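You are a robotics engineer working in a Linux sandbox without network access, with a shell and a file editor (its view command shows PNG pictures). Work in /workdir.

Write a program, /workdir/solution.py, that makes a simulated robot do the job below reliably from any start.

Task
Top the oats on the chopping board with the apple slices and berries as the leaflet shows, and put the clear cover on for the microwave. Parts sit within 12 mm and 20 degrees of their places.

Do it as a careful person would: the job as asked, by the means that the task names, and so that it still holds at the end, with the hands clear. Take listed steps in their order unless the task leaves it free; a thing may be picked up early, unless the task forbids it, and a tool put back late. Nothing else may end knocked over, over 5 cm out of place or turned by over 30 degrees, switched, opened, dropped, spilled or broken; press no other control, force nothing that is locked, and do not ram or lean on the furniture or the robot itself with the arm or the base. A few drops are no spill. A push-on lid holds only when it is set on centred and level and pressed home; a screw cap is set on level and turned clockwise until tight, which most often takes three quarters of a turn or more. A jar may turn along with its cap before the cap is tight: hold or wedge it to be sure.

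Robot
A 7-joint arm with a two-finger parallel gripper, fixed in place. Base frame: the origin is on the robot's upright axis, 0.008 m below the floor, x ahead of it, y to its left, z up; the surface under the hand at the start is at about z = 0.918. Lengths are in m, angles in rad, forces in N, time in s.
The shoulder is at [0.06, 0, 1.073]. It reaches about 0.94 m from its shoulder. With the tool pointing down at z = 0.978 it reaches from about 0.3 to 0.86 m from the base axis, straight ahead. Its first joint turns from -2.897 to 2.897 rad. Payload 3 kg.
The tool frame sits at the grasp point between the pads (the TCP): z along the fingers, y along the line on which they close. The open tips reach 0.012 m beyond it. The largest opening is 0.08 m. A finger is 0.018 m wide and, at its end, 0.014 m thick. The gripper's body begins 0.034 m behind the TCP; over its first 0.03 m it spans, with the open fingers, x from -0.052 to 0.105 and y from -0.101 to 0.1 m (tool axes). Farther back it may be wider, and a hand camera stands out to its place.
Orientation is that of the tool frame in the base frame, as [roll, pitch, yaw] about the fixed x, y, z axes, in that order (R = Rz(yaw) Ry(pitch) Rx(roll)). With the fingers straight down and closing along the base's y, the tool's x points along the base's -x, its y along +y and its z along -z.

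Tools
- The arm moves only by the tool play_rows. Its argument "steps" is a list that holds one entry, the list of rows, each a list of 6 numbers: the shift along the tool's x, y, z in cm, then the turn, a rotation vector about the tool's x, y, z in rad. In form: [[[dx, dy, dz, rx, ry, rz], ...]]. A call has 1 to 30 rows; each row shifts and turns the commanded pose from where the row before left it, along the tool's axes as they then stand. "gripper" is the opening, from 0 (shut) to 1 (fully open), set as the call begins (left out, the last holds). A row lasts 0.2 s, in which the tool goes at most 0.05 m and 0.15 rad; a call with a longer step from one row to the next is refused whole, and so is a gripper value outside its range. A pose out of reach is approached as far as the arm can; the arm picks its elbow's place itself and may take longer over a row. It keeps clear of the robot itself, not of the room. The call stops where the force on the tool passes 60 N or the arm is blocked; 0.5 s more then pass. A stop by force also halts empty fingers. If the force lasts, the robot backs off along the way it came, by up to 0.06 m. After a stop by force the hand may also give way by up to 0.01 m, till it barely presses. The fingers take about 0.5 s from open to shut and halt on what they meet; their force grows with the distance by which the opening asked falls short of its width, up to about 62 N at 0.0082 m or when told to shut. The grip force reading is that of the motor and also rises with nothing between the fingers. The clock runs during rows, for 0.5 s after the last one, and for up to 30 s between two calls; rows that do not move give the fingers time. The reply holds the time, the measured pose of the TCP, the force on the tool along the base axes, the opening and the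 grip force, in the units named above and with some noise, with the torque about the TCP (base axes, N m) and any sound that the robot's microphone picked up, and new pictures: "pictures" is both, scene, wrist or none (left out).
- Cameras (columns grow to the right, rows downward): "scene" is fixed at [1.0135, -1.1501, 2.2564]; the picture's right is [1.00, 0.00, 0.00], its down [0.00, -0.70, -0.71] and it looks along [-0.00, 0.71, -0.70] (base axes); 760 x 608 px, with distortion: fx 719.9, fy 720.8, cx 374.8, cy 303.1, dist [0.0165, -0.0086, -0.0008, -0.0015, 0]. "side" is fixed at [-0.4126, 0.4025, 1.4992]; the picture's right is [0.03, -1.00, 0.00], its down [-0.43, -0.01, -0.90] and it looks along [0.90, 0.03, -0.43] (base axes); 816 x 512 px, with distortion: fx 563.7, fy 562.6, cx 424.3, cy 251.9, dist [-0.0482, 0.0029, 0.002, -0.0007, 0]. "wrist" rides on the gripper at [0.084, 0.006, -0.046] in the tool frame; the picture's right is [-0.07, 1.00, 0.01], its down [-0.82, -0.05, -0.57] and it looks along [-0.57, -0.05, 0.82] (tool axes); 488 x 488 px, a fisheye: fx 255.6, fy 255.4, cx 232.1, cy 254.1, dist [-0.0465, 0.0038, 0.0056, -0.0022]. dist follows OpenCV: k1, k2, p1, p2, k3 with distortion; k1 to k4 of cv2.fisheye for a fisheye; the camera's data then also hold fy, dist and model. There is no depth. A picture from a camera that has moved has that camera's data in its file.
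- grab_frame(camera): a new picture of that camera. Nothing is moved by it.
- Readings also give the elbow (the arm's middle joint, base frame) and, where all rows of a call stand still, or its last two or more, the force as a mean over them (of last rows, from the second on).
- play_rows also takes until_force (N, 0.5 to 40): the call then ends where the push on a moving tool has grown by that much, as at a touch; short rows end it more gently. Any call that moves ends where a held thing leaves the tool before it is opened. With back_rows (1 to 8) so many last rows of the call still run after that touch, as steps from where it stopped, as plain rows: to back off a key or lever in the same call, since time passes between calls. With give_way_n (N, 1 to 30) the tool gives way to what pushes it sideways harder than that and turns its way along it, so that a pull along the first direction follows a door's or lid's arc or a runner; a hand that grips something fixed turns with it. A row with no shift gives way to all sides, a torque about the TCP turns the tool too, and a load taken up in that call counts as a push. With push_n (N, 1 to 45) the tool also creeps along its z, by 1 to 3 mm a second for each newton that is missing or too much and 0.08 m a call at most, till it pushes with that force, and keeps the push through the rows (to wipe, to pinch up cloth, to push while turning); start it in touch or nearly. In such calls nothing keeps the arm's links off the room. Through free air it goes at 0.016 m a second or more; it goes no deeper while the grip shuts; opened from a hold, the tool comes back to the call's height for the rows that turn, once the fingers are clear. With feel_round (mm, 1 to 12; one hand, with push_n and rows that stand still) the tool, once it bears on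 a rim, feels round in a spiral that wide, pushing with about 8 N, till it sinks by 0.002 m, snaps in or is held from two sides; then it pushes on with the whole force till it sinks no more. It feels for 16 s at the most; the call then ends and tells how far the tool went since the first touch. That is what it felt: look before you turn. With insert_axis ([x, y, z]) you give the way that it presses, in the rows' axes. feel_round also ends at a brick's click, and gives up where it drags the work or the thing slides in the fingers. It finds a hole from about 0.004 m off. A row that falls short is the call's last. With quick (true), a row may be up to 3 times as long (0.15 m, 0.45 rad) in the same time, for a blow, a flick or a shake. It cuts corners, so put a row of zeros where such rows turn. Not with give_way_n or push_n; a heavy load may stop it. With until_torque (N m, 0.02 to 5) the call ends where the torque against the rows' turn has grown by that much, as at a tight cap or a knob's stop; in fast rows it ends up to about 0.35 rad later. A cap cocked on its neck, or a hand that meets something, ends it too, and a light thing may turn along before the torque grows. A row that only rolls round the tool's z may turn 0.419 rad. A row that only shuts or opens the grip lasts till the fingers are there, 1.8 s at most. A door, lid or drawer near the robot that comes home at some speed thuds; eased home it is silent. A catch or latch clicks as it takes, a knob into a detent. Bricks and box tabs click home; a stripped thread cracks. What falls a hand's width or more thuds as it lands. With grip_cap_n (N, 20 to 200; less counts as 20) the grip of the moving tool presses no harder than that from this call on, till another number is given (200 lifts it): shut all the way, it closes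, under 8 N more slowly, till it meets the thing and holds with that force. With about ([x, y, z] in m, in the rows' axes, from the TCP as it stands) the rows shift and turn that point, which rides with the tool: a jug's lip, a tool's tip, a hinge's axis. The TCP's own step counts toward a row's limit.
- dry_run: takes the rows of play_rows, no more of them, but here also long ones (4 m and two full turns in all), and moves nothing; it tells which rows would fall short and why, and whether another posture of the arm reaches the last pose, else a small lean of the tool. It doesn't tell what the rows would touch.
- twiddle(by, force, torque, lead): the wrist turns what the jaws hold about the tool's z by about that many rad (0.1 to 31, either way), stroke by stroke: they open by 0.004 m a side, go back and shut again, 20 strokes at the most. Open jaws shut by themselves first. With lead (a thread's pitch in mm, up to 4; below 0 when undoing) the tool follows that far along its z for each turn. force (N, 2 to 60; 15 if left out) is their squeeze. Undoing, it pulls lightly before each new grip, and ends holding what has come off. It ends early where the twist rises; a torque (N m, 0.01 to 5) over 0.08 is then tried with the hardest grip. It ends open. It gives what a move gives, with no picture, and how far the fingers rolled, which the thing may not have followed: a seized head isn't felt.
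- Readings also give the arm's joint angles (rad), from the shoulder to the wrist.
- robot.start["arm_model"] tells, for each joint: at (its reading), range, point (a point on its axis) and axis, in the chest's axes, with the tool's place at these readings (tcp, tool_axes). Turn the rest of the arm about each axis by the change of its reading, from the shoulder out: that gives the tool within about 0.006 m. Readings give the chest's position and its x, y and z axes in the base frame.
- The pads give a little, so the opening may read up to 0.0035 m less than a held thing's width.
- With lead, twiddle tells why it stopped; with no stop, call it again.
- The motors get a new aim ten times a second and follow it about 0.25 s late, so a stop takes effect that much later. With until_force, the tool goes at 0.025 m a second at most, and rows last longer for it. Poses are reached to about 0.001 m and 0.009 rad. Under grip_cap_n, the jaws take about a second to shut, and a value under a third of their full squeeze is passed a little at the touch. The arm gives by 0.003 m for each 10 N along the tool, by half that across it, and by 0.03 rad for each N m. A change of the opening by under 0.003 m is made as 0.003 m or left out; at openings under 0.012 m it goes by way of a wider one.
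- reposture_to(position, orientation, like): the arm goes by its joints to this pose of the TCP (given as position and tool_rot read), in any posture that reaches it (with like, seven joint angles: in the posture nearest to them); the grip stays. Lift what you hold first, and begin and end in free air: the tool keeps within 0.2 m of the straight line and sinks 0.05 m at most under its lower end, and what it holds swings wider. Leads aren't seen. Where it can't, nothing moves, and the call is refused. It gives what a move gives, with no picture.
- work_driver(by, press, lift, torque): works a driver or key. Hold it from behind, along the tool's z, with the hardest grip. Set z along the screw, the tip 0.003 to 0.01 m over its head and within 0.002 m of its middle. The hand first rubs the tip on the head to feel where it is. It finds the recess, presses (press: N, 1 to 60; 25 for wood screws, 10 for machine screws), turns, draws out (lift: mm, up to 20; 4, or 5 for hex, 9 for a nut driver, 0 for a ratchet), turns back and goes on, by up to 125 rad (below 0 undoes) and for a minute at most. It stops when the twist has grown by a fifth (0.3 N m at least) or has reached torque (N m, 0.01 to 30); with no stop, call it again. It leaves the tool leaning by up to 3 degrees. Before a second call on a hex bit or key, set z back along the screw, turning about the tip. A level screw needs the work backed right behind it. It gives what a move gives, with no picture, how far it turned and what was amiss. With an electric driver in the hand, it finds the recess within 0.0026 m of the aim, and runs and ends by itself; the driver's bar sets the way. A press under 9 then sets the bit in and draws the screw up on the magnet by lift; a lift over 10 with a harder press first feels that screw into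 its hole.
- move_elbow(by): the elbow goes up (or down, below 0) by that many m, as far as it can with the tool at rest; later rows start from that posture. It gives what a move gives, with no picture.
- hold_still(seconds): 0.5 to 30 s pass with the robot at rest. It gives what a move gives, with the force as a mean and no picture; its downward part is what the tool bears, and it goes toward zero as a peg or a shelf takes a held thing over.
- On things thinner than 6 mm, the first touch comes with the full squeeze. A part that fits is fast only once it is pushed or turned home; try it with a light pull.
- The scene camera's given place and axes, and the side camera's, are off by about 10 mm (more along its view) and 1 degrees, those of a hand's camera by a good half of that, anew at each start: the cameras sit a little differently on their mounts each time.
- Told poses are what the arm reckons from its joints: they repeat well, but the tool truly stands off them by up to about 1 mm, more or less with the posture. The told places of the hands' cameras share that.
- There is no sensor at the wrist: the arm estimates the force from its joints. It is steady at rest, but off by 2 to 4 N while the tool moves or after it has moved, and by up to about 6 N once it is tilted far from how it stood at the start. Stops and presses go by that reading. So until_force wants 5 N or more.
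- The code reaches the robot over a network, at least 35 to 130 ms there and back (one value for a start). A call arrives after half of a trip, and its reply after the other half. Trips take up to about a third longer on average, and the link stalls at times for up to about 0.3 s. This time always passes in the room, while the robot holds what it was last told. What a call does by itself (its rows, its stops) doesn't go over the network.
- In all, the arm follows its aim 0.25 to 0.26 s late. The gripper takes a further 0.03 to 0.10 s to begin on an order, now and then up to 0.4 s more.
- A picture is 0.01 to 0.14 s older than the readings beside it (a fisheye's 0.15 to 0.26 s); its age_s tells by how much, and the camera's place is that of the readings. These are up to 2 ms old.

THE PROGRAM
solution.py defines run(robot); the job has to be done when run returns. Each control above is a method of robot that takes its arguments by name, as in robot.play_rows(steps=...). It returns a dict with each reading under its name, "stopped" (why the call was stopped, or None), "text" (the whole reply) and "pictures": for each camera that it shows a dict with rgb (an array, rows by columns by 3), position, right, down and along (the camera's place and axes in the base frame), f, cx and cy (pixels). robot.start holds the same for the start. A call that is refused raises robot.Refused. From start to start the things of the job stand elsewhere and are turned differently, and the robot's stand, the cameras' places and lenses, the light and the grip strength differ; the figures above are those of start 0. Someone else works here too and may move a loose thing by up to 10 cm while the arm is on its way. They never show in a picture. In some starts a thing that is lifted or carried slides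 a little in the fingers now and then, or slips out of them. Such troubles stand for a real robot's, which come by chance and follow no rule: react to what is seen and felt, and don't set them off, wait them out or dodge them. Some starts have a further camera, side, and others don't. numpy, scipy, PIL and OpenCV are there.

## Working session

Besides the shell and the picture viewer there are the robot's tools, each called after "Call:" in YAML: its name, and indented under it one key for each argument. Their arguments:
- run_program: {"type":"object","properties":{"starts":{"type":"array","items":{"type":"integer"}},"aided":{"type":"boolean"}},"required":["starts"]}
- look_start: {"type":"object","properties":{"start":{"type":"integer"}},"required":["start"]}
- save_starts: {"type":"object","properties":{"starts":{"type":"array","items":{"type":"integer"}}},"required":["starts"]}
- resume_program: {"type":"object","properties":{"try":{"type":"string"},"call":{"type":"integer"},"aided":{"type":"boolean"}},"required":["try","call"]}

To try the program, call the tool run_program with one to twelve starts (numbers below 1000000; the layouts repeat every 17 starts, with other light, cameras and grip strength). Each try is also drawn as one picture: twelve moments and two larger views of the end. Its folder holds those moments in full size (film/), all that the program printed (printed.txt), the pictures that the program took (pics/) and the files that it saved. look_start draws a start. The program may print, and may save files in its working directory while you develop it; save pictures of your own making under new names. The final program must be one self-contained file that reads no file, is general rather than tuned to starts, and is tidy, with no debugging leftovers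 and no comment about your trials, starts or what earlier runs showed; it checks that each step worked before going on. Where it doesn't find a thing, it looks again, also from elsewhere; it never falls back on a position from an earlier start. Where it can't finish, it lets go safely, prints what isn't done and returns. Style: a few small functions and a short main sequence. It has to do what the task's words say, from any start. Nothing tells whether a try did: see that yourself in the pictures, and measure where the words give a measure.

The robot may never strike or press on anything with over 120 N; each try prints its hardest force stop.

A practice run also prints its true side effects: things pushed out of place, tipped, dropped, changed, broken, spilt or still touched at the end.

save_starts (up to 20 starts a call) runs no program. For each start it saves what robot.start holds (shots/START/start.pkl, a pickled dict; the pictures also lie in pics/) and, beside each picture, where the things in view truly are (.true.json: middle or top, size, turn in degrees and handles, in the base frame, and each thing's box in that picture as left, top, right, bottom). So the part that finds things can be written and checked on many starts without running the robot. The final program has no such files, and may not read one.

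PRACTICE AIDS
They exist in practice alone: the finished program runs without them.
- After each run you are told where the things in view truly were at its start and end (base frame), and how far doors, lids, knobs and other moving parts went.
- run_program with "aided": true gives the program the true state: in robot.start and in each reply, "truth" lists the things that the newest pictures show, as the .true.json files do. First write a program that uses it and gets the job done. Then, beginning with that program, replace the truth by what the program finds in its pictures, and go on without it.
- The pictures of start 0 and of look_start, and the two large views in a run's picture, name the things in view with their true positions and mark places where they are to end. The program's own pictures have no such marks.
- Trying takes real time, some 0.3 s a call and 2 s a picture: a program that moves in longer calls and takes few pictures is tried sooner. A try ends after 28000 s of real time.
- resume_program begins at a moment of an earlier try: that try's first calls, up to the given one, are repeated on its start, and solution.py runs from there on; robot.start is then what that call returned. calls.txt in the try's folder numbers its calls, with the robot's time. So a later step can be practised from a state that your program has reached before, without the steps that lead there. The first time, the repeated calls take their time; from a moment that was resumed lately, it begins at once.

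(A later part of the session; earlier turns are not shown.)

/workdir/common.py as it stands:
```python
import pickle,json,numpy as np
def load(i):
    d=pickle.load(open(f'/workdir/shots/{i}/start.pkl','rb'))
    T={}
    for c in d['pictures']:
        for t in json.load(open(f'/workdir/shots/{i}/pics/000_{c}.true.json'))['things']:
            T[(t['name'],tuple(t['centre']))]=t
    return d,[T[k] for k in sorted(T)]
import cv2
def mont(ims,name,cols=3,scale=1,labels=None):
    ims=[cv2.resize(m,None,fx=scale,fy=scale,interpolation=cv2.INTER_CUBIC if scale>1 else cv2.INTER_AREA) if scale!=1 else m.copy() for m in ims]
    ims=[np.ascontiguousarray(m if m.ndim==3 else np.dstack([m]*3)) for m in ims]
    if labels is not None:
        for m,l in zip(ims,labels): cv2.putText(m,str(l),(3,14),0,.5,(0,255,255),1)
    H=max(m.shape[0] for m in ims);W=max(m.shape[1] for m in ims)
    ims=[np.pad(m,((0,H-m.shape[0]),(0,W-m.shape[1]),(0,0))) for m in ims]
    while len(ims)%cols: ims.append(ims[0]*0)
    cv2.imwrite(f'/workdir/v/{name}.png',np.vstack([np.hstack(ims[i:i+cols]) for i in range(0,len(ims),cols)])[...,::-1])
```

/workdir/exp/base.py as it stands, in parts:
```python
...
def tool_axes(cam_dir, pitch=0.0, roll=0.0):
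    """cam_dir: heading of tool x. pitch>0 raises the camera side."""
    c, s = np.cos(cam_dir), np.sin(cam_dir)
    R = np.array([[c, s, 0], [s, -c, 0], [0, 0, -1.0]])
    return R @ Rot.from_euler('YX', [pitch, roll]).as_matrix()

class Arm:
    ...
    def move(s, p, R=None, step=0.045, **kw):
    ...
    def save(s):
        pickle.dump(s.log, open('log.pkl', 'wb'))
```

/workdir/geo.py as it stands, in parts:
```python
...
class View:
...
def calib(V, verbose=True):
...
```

View /workdir/v/a.png

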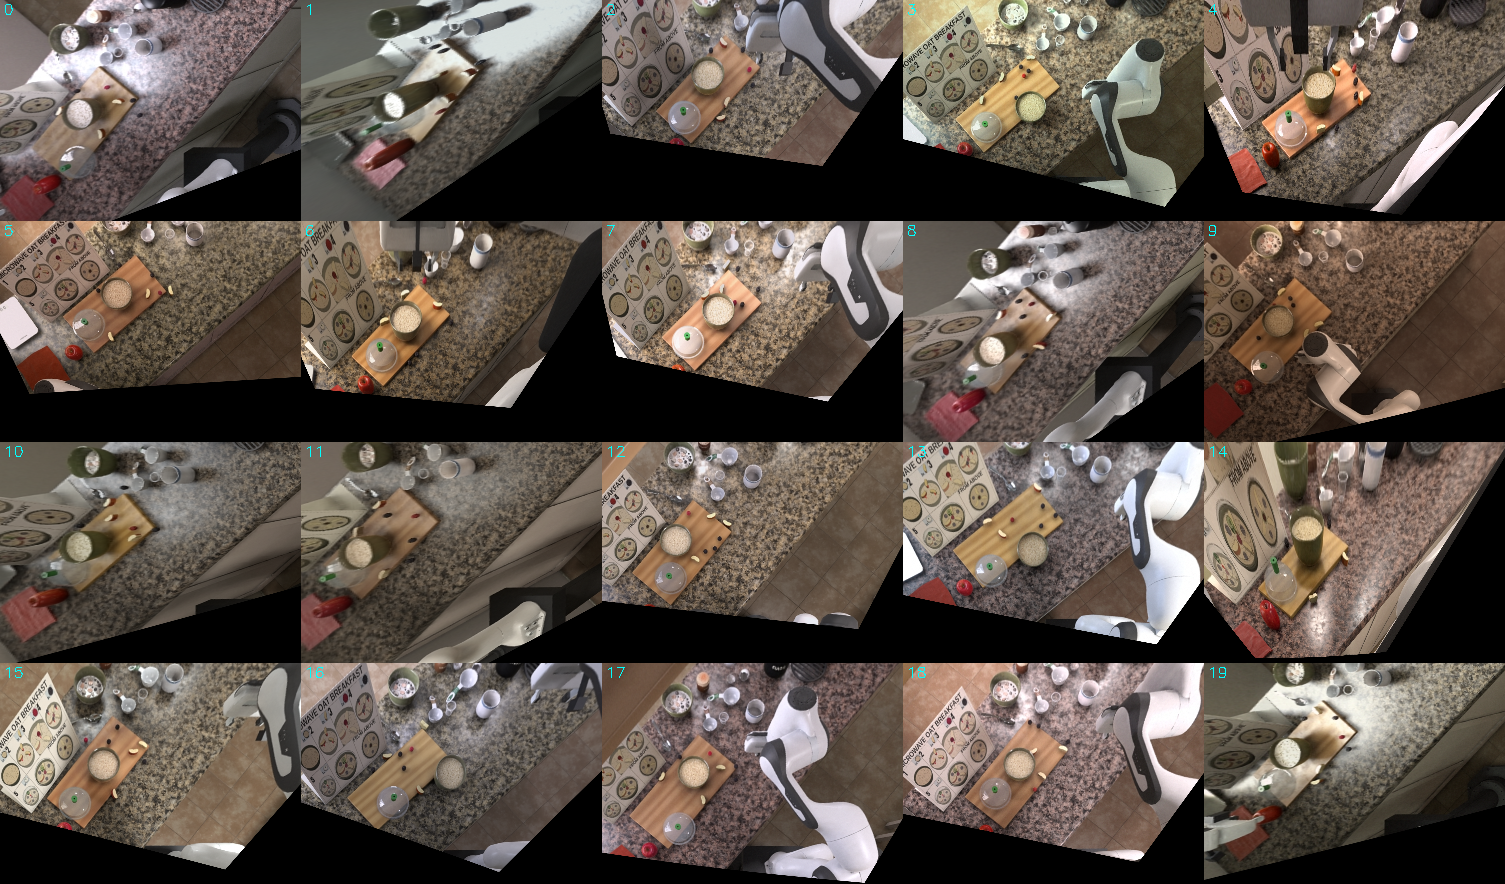

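```bash
cd /workdir; cat > exp/e3.py <<'E'

def run(robot):
    a = Arm(robot)
    w = robot.start['pictures']['wrist']; off = a.R.T @ (w['position'] - a.p)
    seen = {}
    def note(T):
        for t in T or []:
            for k in list(seen):
                if k[0] == t['name'] and np.linalg.norm(np.subtract(k[1], t['centre'])) < 0.01: del seen[k]
            seen[(t['name'], tuple(t['centre']))] = t
    note(robot.start['truth'])
    def look(tag, c, h, pitch):
        R = tool_axes(h, pitch); a.move(np.array(c) - R @ off, R)
        a.last = r = robot.play_rows(steps=[[[0] * 6]], pictures='wrist')
        a.log.append(dict(tag=tag, pic=r['pictures']['wrist'], p=a.p, R=a.R, w=r['grip_width'], truth=r.get('truth'), q=r.get('joint angles')))
        note(r.get('truth'))
    dirn = lambda h: np.array([np.cos(h), np.sin(h), 0]); Z = np.array([0, 0, 1.0])
    for az, pitch in ((0.1, 0), (0.6, -0.4), (1.1, 0)):
        look('over', [0.06, 0, 1.32] + 0.42 * dirn(az), az + np.pi, pitch)
    get = lambda n: [t for k, t in seen.items() if k[0] == n]
    if get('chopping board'):
        B = get('chopping board')[0]; C = np.array(B['centre']); d = np.radians(B['yaw'] + 90)
    else:
        C = np.array(get('microwave cover')[0]['centre']) + [0.125, -0.12, -0.04]; d = np.radians(49)
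    C[2] -= 0.007
    u, v = dirn(d), dirn(d - np.pi / 2)
    for k, s in enumerate((-0.26, -0.085, 0.085, 0.26)): look('survey', C + s * v - 0.15 * u + 0.25 * Z, d + np.pi, (-0.5, 0.1)[k % 2])
    for k, s in enumerate((0.26, 0.085, -0.085, -0.26)): look('survey', C + s * v + 0.12 * u + 0.25 * Z, d + 0.0, (-0.5, -0.1)[k % 2])
    look('survey', C + 0.25 * Z - 0.1 * v, d - np.pi / 2, -0.3)
    look('survey', C + 0.25 * Z + 0.2 * v, d + np.pi, -0.3)
    todo = [t for k, t in seen.items() if k[0] in ('apple slice', 'blackberry', 'raspberry', 'oat bowl', 'microwave cover')]
    todo.sort(key=lambda t: -np.dot(t['centre'], v))
    for n, t in enumerate(todo):
        c = np.array(t['centre']); c[2] = C[2] + (0.165 if t['size'][0] < 0.1 else 0.21)
        for du, dv in ((-0.09, 0.06), (-0.045, 0), (-0.09, -0.06)):
            look((t['name'], tuple(t['centre'])), c + du * u + dv * v, d + np.pi, 0)
    a.save(); pickle.dump(list(seen.values()), open('seen.pkl', 'wb'))
E
sed -i 's/^        print(.move/        if VERB: print("move"+'"'"'/' exp/base.py; sed -i '1a VERB = False' exp/base.py; grep -n VERB exp/base.py | cut -c1-80; cat exp/base.py exp/e3.py > solution.py; python3 -c "import solution"
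```

```text
2:VERB = False
37:        if VERB: print("move"+'', p.round(4), 'err', (e * 1000).round(1), rou
```

Call:
run_program:
  starts: [14,16,10]
  aided: true

```text
start 14: the program ran to its end; ended at 101 s after 80 calls; force stops 0; side effects: none; picture: runs/005_start14/film.png
truly, at the start (base frame, m): oat bowl middle [0.474, 0.44, 0.947], turned -32.0 degrees; apple slice middle [0.281, 0.422, 0.909], turned 121.0 degrees; blackberry middle [0.564, 0.56, 0.911], turned -101.0 degrees; apple slice middle [0.63, 0.479, 0.908], turned -38.0 degrees; blackberry middle [0.663, 0.341, 0.911], turned -77.0 degrees; apple slice middle [0.485, 0.26, 0.908], turned 33.0 degrees; blackberry middle [0.468, 0.614, 0.911], turned 60.0 degrees; raspberry middle [0.434, 0.637, 0.911], turned -11.0 degrees; microwave cover middle [0.321, 0.58, 0.946], turned 180.0 degrees; chopping board middle [0.436, 0.474, 0.907], turned -40.0 degrees
truly, at the end (base frame, m): oat bowl middle [0.474, 0.44, 0.947], turned -32.0 degrees; apple slice middle [0.281, 0.422, 0.909], turned 121.0 degrees; blackberry middle [0.564, 0.56, 0.911], turned -101.0 degrees; apple slice middle [0.63, 0.479, 0.908], turned -38.0 degrees; blackberry middle [0.663, 0.341, 0.911], turned -77.0 degrees; apple slice middle [0.485, 0.26, 0.908], turned 33.0 degrees; blackberry middle [0.468, 0.614, 0.911], turned 60.0 degrees; raspberry middle [0.434, 0.637, 0.911], turned -11.0 degrees; microwave cover middle [0.321, 0.58, 0.946], turned 180.0 degrees; apple middle [0.155, 0.628, 0.933], turned -55.0 degrees; leaflet middle [0.489, 0.767, 1.037], turned -40.0 degrees; chopping board middle [0.436, 0.474, 0.907], turned -40.0 degrees; pot holder middle [0.033, 0.777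, 0.903], its own corners [[-0.11, 0.772, 0.904], [0.02, 0.637, 0.903], [0.17, 0.78, 0.903], [0.04, 0.916, 0.904]], 100% lying open; kitchen scale middle [0.196, 1.004, 0.909], turned 115.0 degrees

start 16: the program ran to its end; ended at 103 s after 80 calls; force stops 0; side effects: none; picture: runs/005_start16/film.png
truly, at the start (base frame, m): oat bowl middle [0.476, 0.229, 0.946], turned -153.0 degrees; apple slice middle [0.417, 0.363, 0.928], turned 38.0 degrees; blackberry middle [0.596, 0.458, 0.932], turned -81.0 degrees; apple slice middle [0.597, 0.52, 0.914], turned 94.0 degrees; blackberry middle [0.526, 0.44, 0.932], turned 28.0 degrees; apple slice middle [0.751, 0.334, 0.915], turned -130.0 degrees; blackberry middle [0.532, 0.592, 0.917], turned 122.0 degrees; raspberry middle [0.62, 0.401, 0.931], turned -82.0 degrees; microwave cover middle [0.358, 0.496, 0.953], turned -83.0 degrees
truly, at the end (base frame, m): oat bowl middle [0.476, 0.229, 0.946], turned -153.0 degrees; apple slice middle [0.417, 0.363, 0.928], turned 38.0 degrees; blackberry middle [0.596, 0.458, 0.932], turned -81.0 degrees; apple slice middle [0.597, 0.52, 0.914], turned 94.0 degrees; blackberry middle [0.526, 0.44, 0.932], turned 28.0 degrees; apple slice middle [0.751, 0.334, 0.915], turned -130.0 degrees; blackberry middle [0.532, 0.592, 0.917], turned 122.0 degrees; raspberry middle [0.62, 0.401, 0.931], turned -82.0 degrees; microwave cover middle [0.358, 0.496, 0.953], turned -83.0 degrees; apple middle [0.203, 0.657, 0.939], turned -164.0 degrees; chopping board middle [0.479, 0.459, 0.913], turned -48.0 degrees; leaflet middle [0.576, 0.741, 1.04], turned -48.0 degrees; pot holder middle [0.126, 0.818, 0.909], its own corners [[-0.016, 0.835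, 0.91], [0.092, 0.682, 0.909], [0.262, 0.801, 0.909], [0.153, 0.954, 0.91]], 100% lying open; spoon middle [0.747, 0.517, 0.914], turned -142.0 degrees

start 10: the program ran to its end; ended at 106 s after 80 calls; force stops 0; side effects: none; picture: runs/005_start10/film.png
truly, at the start (base frame, m): oat bowl middle [0.585, 0.38, 0.965], turned -41.0 degrees; apple slice middle [0.613, 0.218, 0.939], turned -55.0 degrees; blackberry middle [0.646, 0.132, 0.929], turned 126.0 degrees; apple slice middle [0.706, 0.325, 0.939], turned 129.0 degrees; blackberry middle [0.669, 0.498, 0.929], turned -95.0 degrees; apple slice middle [0.782, 0.334, 0.939], turned 144.0 degrees; blackberry middle [0.854, 0.284, 0.929], turned -75.0 degrees; raspberry middle [0.657, 0.217, 0.942], turned -164.0 degrees; microwave cover middle [0.46, 0.521, 0.964], turned 53.0 degrees; apple middle [0.33, 0.604, 0.951], turned -158.0 degrees; chopping board middle [0.585, 0.394, 0.925], turned -49.0 degrees
truly, at the end (base frame, m): oat bowl middle [0.585, 0.38, 0.965], turned -41.0 degrees; apple slice middle [0.613, 0.218, 0.939], turned -55.0 degrees; blackberry middle [0.646, 0.132, 0.929], turned 126.0 degrees; apple slice middle [0.706, 0.325, 0.939], turned 129.0 degrees; blackberry middle [0.669, 0.498, 0.929], turned -95.0 degrees; apple slice middle [0.782, 0.334, 0.939], turned 144.0 degrees; blackberry middle [0.854, 0.284, 0.929], turned -75.0 degrees; raspberry middle [0.657, 0.217, 0.942], turned -164.0 degrees; microwave cover middle [0.46, 0.521, 0.964], turned 53.0 degrees; apple middle [0.33, 0.604, 0.951], turned -158.0 degrees; chopping board middle [0.585, 0.394, 0.925], turned -49.0 degrees; leaflet middle [0.687, 0.674, 1.051], turned -49.0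 degrees; pot holder middle [0.24, 0.761, 0.921], its own corners [[0.098, 0.781, 0.922], [0.203, 0.625, 0.921], [0.375, 0.741, 0.921], [0.27, 0.897, 0.922]], 100% lying open; kitchen scale middle [0.464, 0.927, 0.927], turned 135.0 degrees
```

```bash
cd /workdir; python3 -c "
from common import *; from geo import *
for s in (14,16,10):
    L=pickle.load(open(f'runs/005_start{s}/log.pkl','rb')); S=pickle.load(open(f'runs/005_start{s}/seen.pkl','rb'))
    V=[View(l['pic']) for l in L[:13]]
    x,P=calib(V)
    z=P[:,2]; h,e=np.histogram(z,np.arange(.87,.95,.002)); m=e[h.argmax()]+.001; print(np.median(z[abs(z-m)<.003]),[t['foot_top_z'] for t in S if t['name'][0]=='c'])
    print(sorted(set((t['name'],tuple(t['size'])) for t in S)) if s==14 else '')
    if s==14: mont([v.rgb for v in V[:12]],'a',4,.75)
"
```

```text
n 2605 fix mm [-2.6  3.4 -1.4] deg [-0.45 -0.27 -0.14] rms px 0.27
0.9003848951516237 [[0.9, 0.947], [0.9, 0.913]]Traceback (most recent call last):
  File "<string>", line 8, in <module>
    print(sorted(set((t['name'],tuple(t['size'])) for t in S)) if s==14 else '')
                 ~~~^^^^^^^^^^^^^^^^^^^^^^^^^^^^^^^^^^^^^^^^^
  File "<string>", line 8, in <genexpr>
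    print(sorted(set((t['name'],tuple(t['size'])) for t in S)) if s==14 else '')
                                      ~^^^^^^^^
KeyError: 'size'
```

View /workdir/v/a.png

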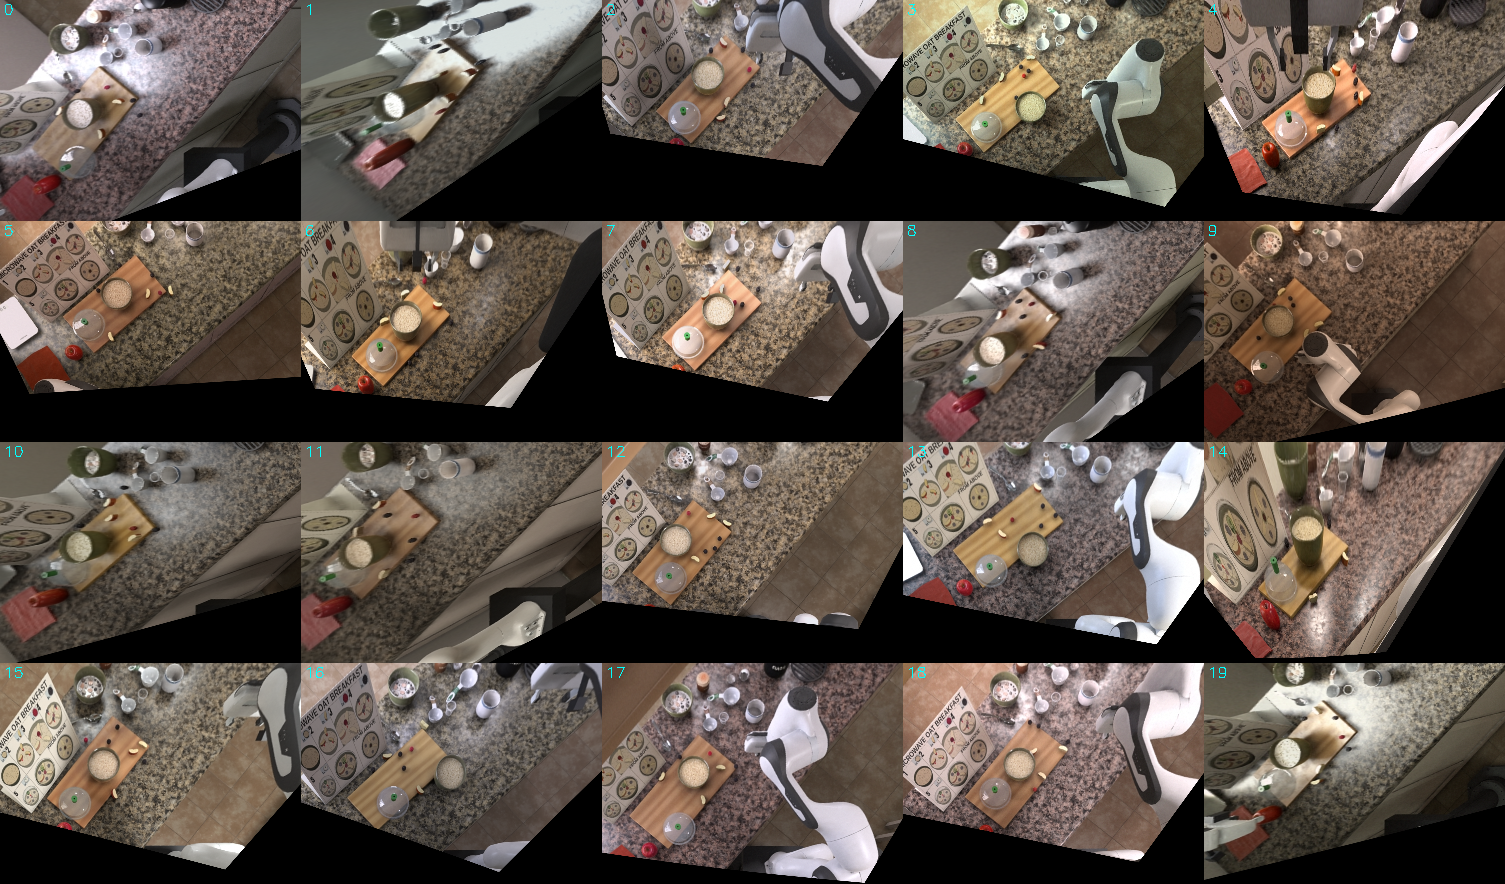

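```bash
cd /workdir; rm v/a.png; python3 -c "
from common import *; from geo import *
for s in (14,16,10):
    L=pickle.load(open(f'runs/005_start{s}/log.pkl','rb')); S=pickle.load(open(f'runs/005_start{s}/seen.pkl','rb'))
    V=[View(l['pic']) for l in L[:13]]
    x,P=calib(V)
    z=P[:,2]; h,e=np.histogram(z,np.arange(.87,.95,.002)); m=e[h.argmax()]+.001; print(np.median(z[abs(z-m)<.003]),[t['foot_top_z'] for t in S if t['name'][:2]=='ch'])
    if s==14:
        print([(t['name'],t['centre'][:2],t.get('size')) for t in S if t['name'] not in ('apple slice','blackberry','raspberry')])
        mont([v.rgb for v in V[:12]],'a',4,.75)
"
```

```text
n 2605 fix mm [-2.6  3.4 -1.4] deg [-0.45 -0.27 -0.14] rms px 0.27
0.9003848951516237 [[0.9, 0.913]]
[('eggshell', [0.966, 0.17], [0.043, 0.042, 0.027]), ('cinnamon shaker', [0.981, 0.438], [0.063, 0.062, 0.046]), ('blue-rimmed ramekin', [0.88, 0.13], [0.085, 0.085, 0.062]), ('half-cup measure', [0.926, 0.301], [0.165, 0.08, 0.04]), ('sifter lid', [0.981, 0.438], [0.068, 0.066, 0.015]), ('small plastic cup', [0.816, 0.277], [0.047, 0.047, 0.037]), ('breakfast bowl', [0.843, 0.514], [0.15, 0.148, 0.067]), ('quarter-cup measure', [0.788, 0.375], [0.155, 0.067, 0.031]), ('spoon', [0.722, 0.582], [0.186, 0.039, 0.016]), ('oat bowl', [0.474, 0.44], [0.15, 0.148, 0.067]), ('microwave cover', [0.321, 0.58], [0.163, 0.161, 0.066]), ('apple', [0.155, 0.628], [0.075, 0.075, 0.065]), ('leaflet', [0.489, 0.767], [0.435, 0.199, 0.275]), ('chopping board', [0.436, 0.474], [0.465, 0.223, 0.013]), ('pot holder', [0.033, 0.777], None), ('kitchen scale', [0.196, 1.004], [0.17, 0.22, 0.018])]
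n 2551 fix mm [-4.  -5.8  5.5] deg [-0.1  -0.76  0.55] rms px 0.27
0.9062264315242703 [[0.906, 0.92]]
n 3213 fix mm [ 3.4  1.6 -2.1] deg [-0.53  0.27  0.14] rms px 0.26
0.9183758854202017 [[0.918, 0.931]]
```

View /workdir/v/a.png

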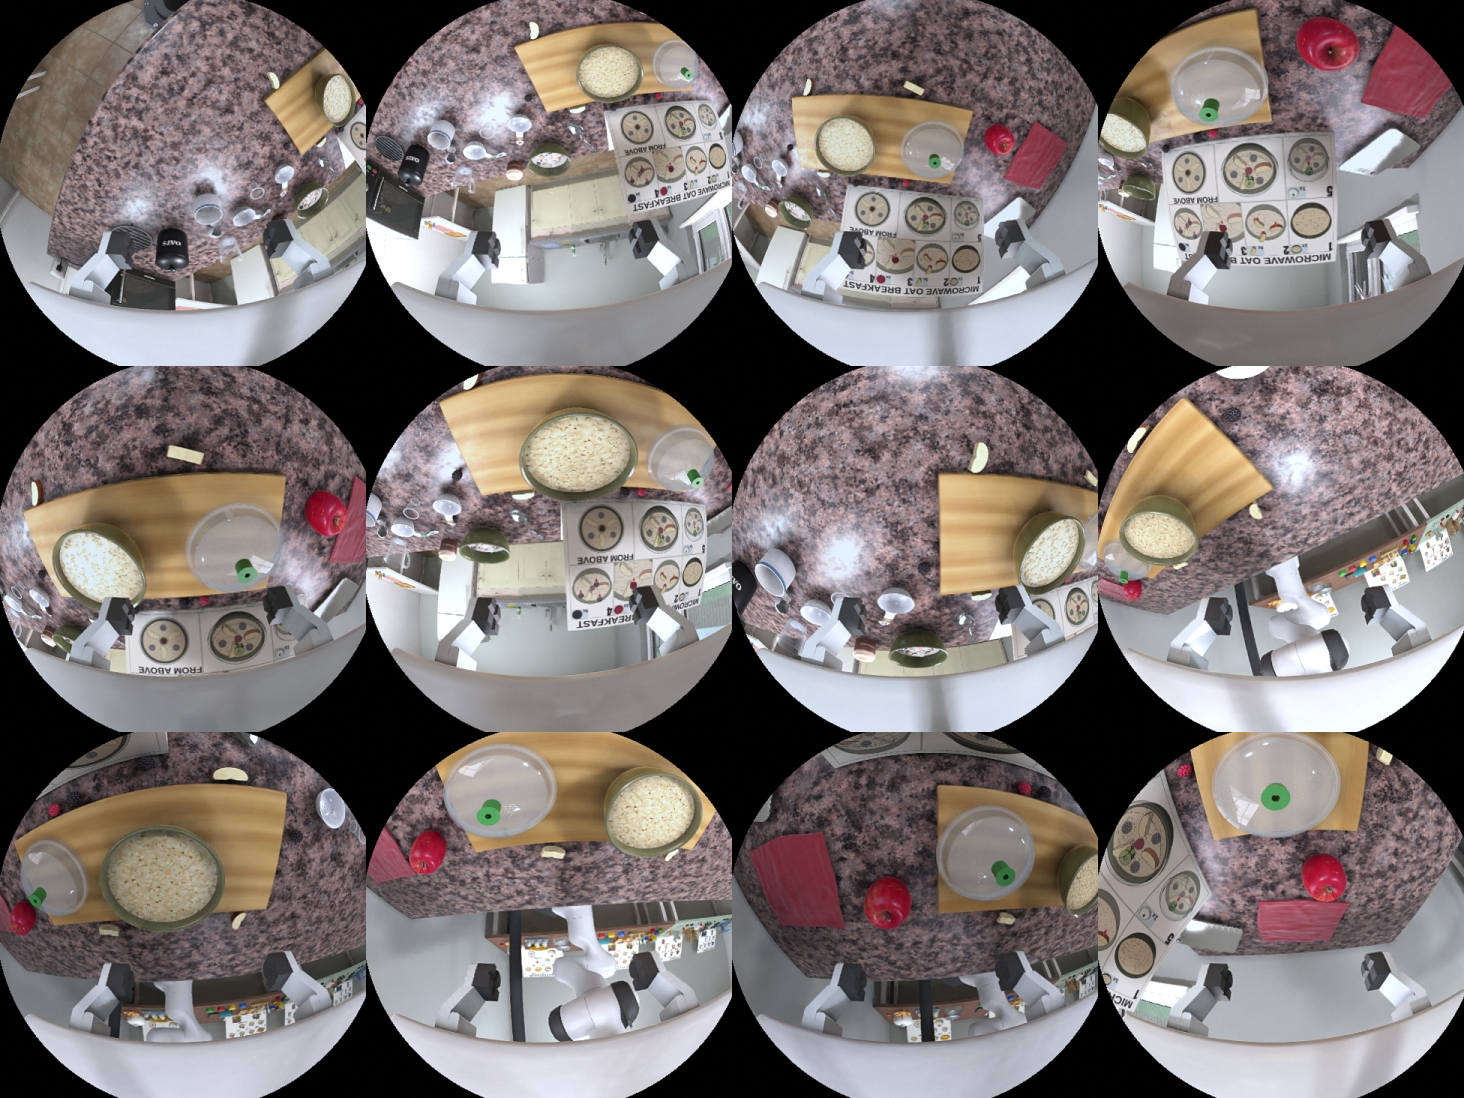

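```bash
cd /workdir; python3 - <<'E'
s=open('exp/e3.py').read()
s=s.replace("((0.1, 0), (0.6, -0.4), (1.1, 0))","((0.1, 0.1), (0.6, 0.3), (1.1, 0.1))")
s=s.replace("(-0.5, 0.1)[k % 2]","(0.5, 0.0)[k % 2]")
s=s.replace("for k, s in enumerate((0.26, 0.085, -0.085, -0.26)): look('survey', C + s * v + 0.12 * u + 0.25 * Z, d + 0.0, (-0.5, -0.1)[k % 2])",
"out = lambda c: np.arctan2(c[1], c[0] - 0.06) - 0.1\n    for k, s in enumerate((0.28, 0.14, 0, -0.14, -0.28)):\n        c = C + s * v + 0.12 * u + 0.25 * Z; look('survey', c, out(c), 0.6)")
s=s.replace("d - np.pi / 2, -0.3)","d - np.pi / 2, 0.2)").replace("0.2 * v, d + np.pi, -0.3)","0.2 * v, d + np.pi, 0.1)")
s=s.replace("(0.165 if t['size'][0] < 0.1 else 0.21)","(0.19 if t['size'][0] < 0.1 else 0.23)")
s=s.replace("((-0.09, 0.06), (-0.045, 0), (-0.09, -0.06))","((0.03, 0.052), (-0.06, 0), (0.03, -0.052))").replace("c + du * u + dv * v, d + np.pi, 0)","c + du * u + dv * v, out(c), 0.3)")
open('exp/e3.py','w').write(s)
E
cat exp/base.py exp/e3.py > solution.py; rm -r runs/005*
```

```text
(no output)
```

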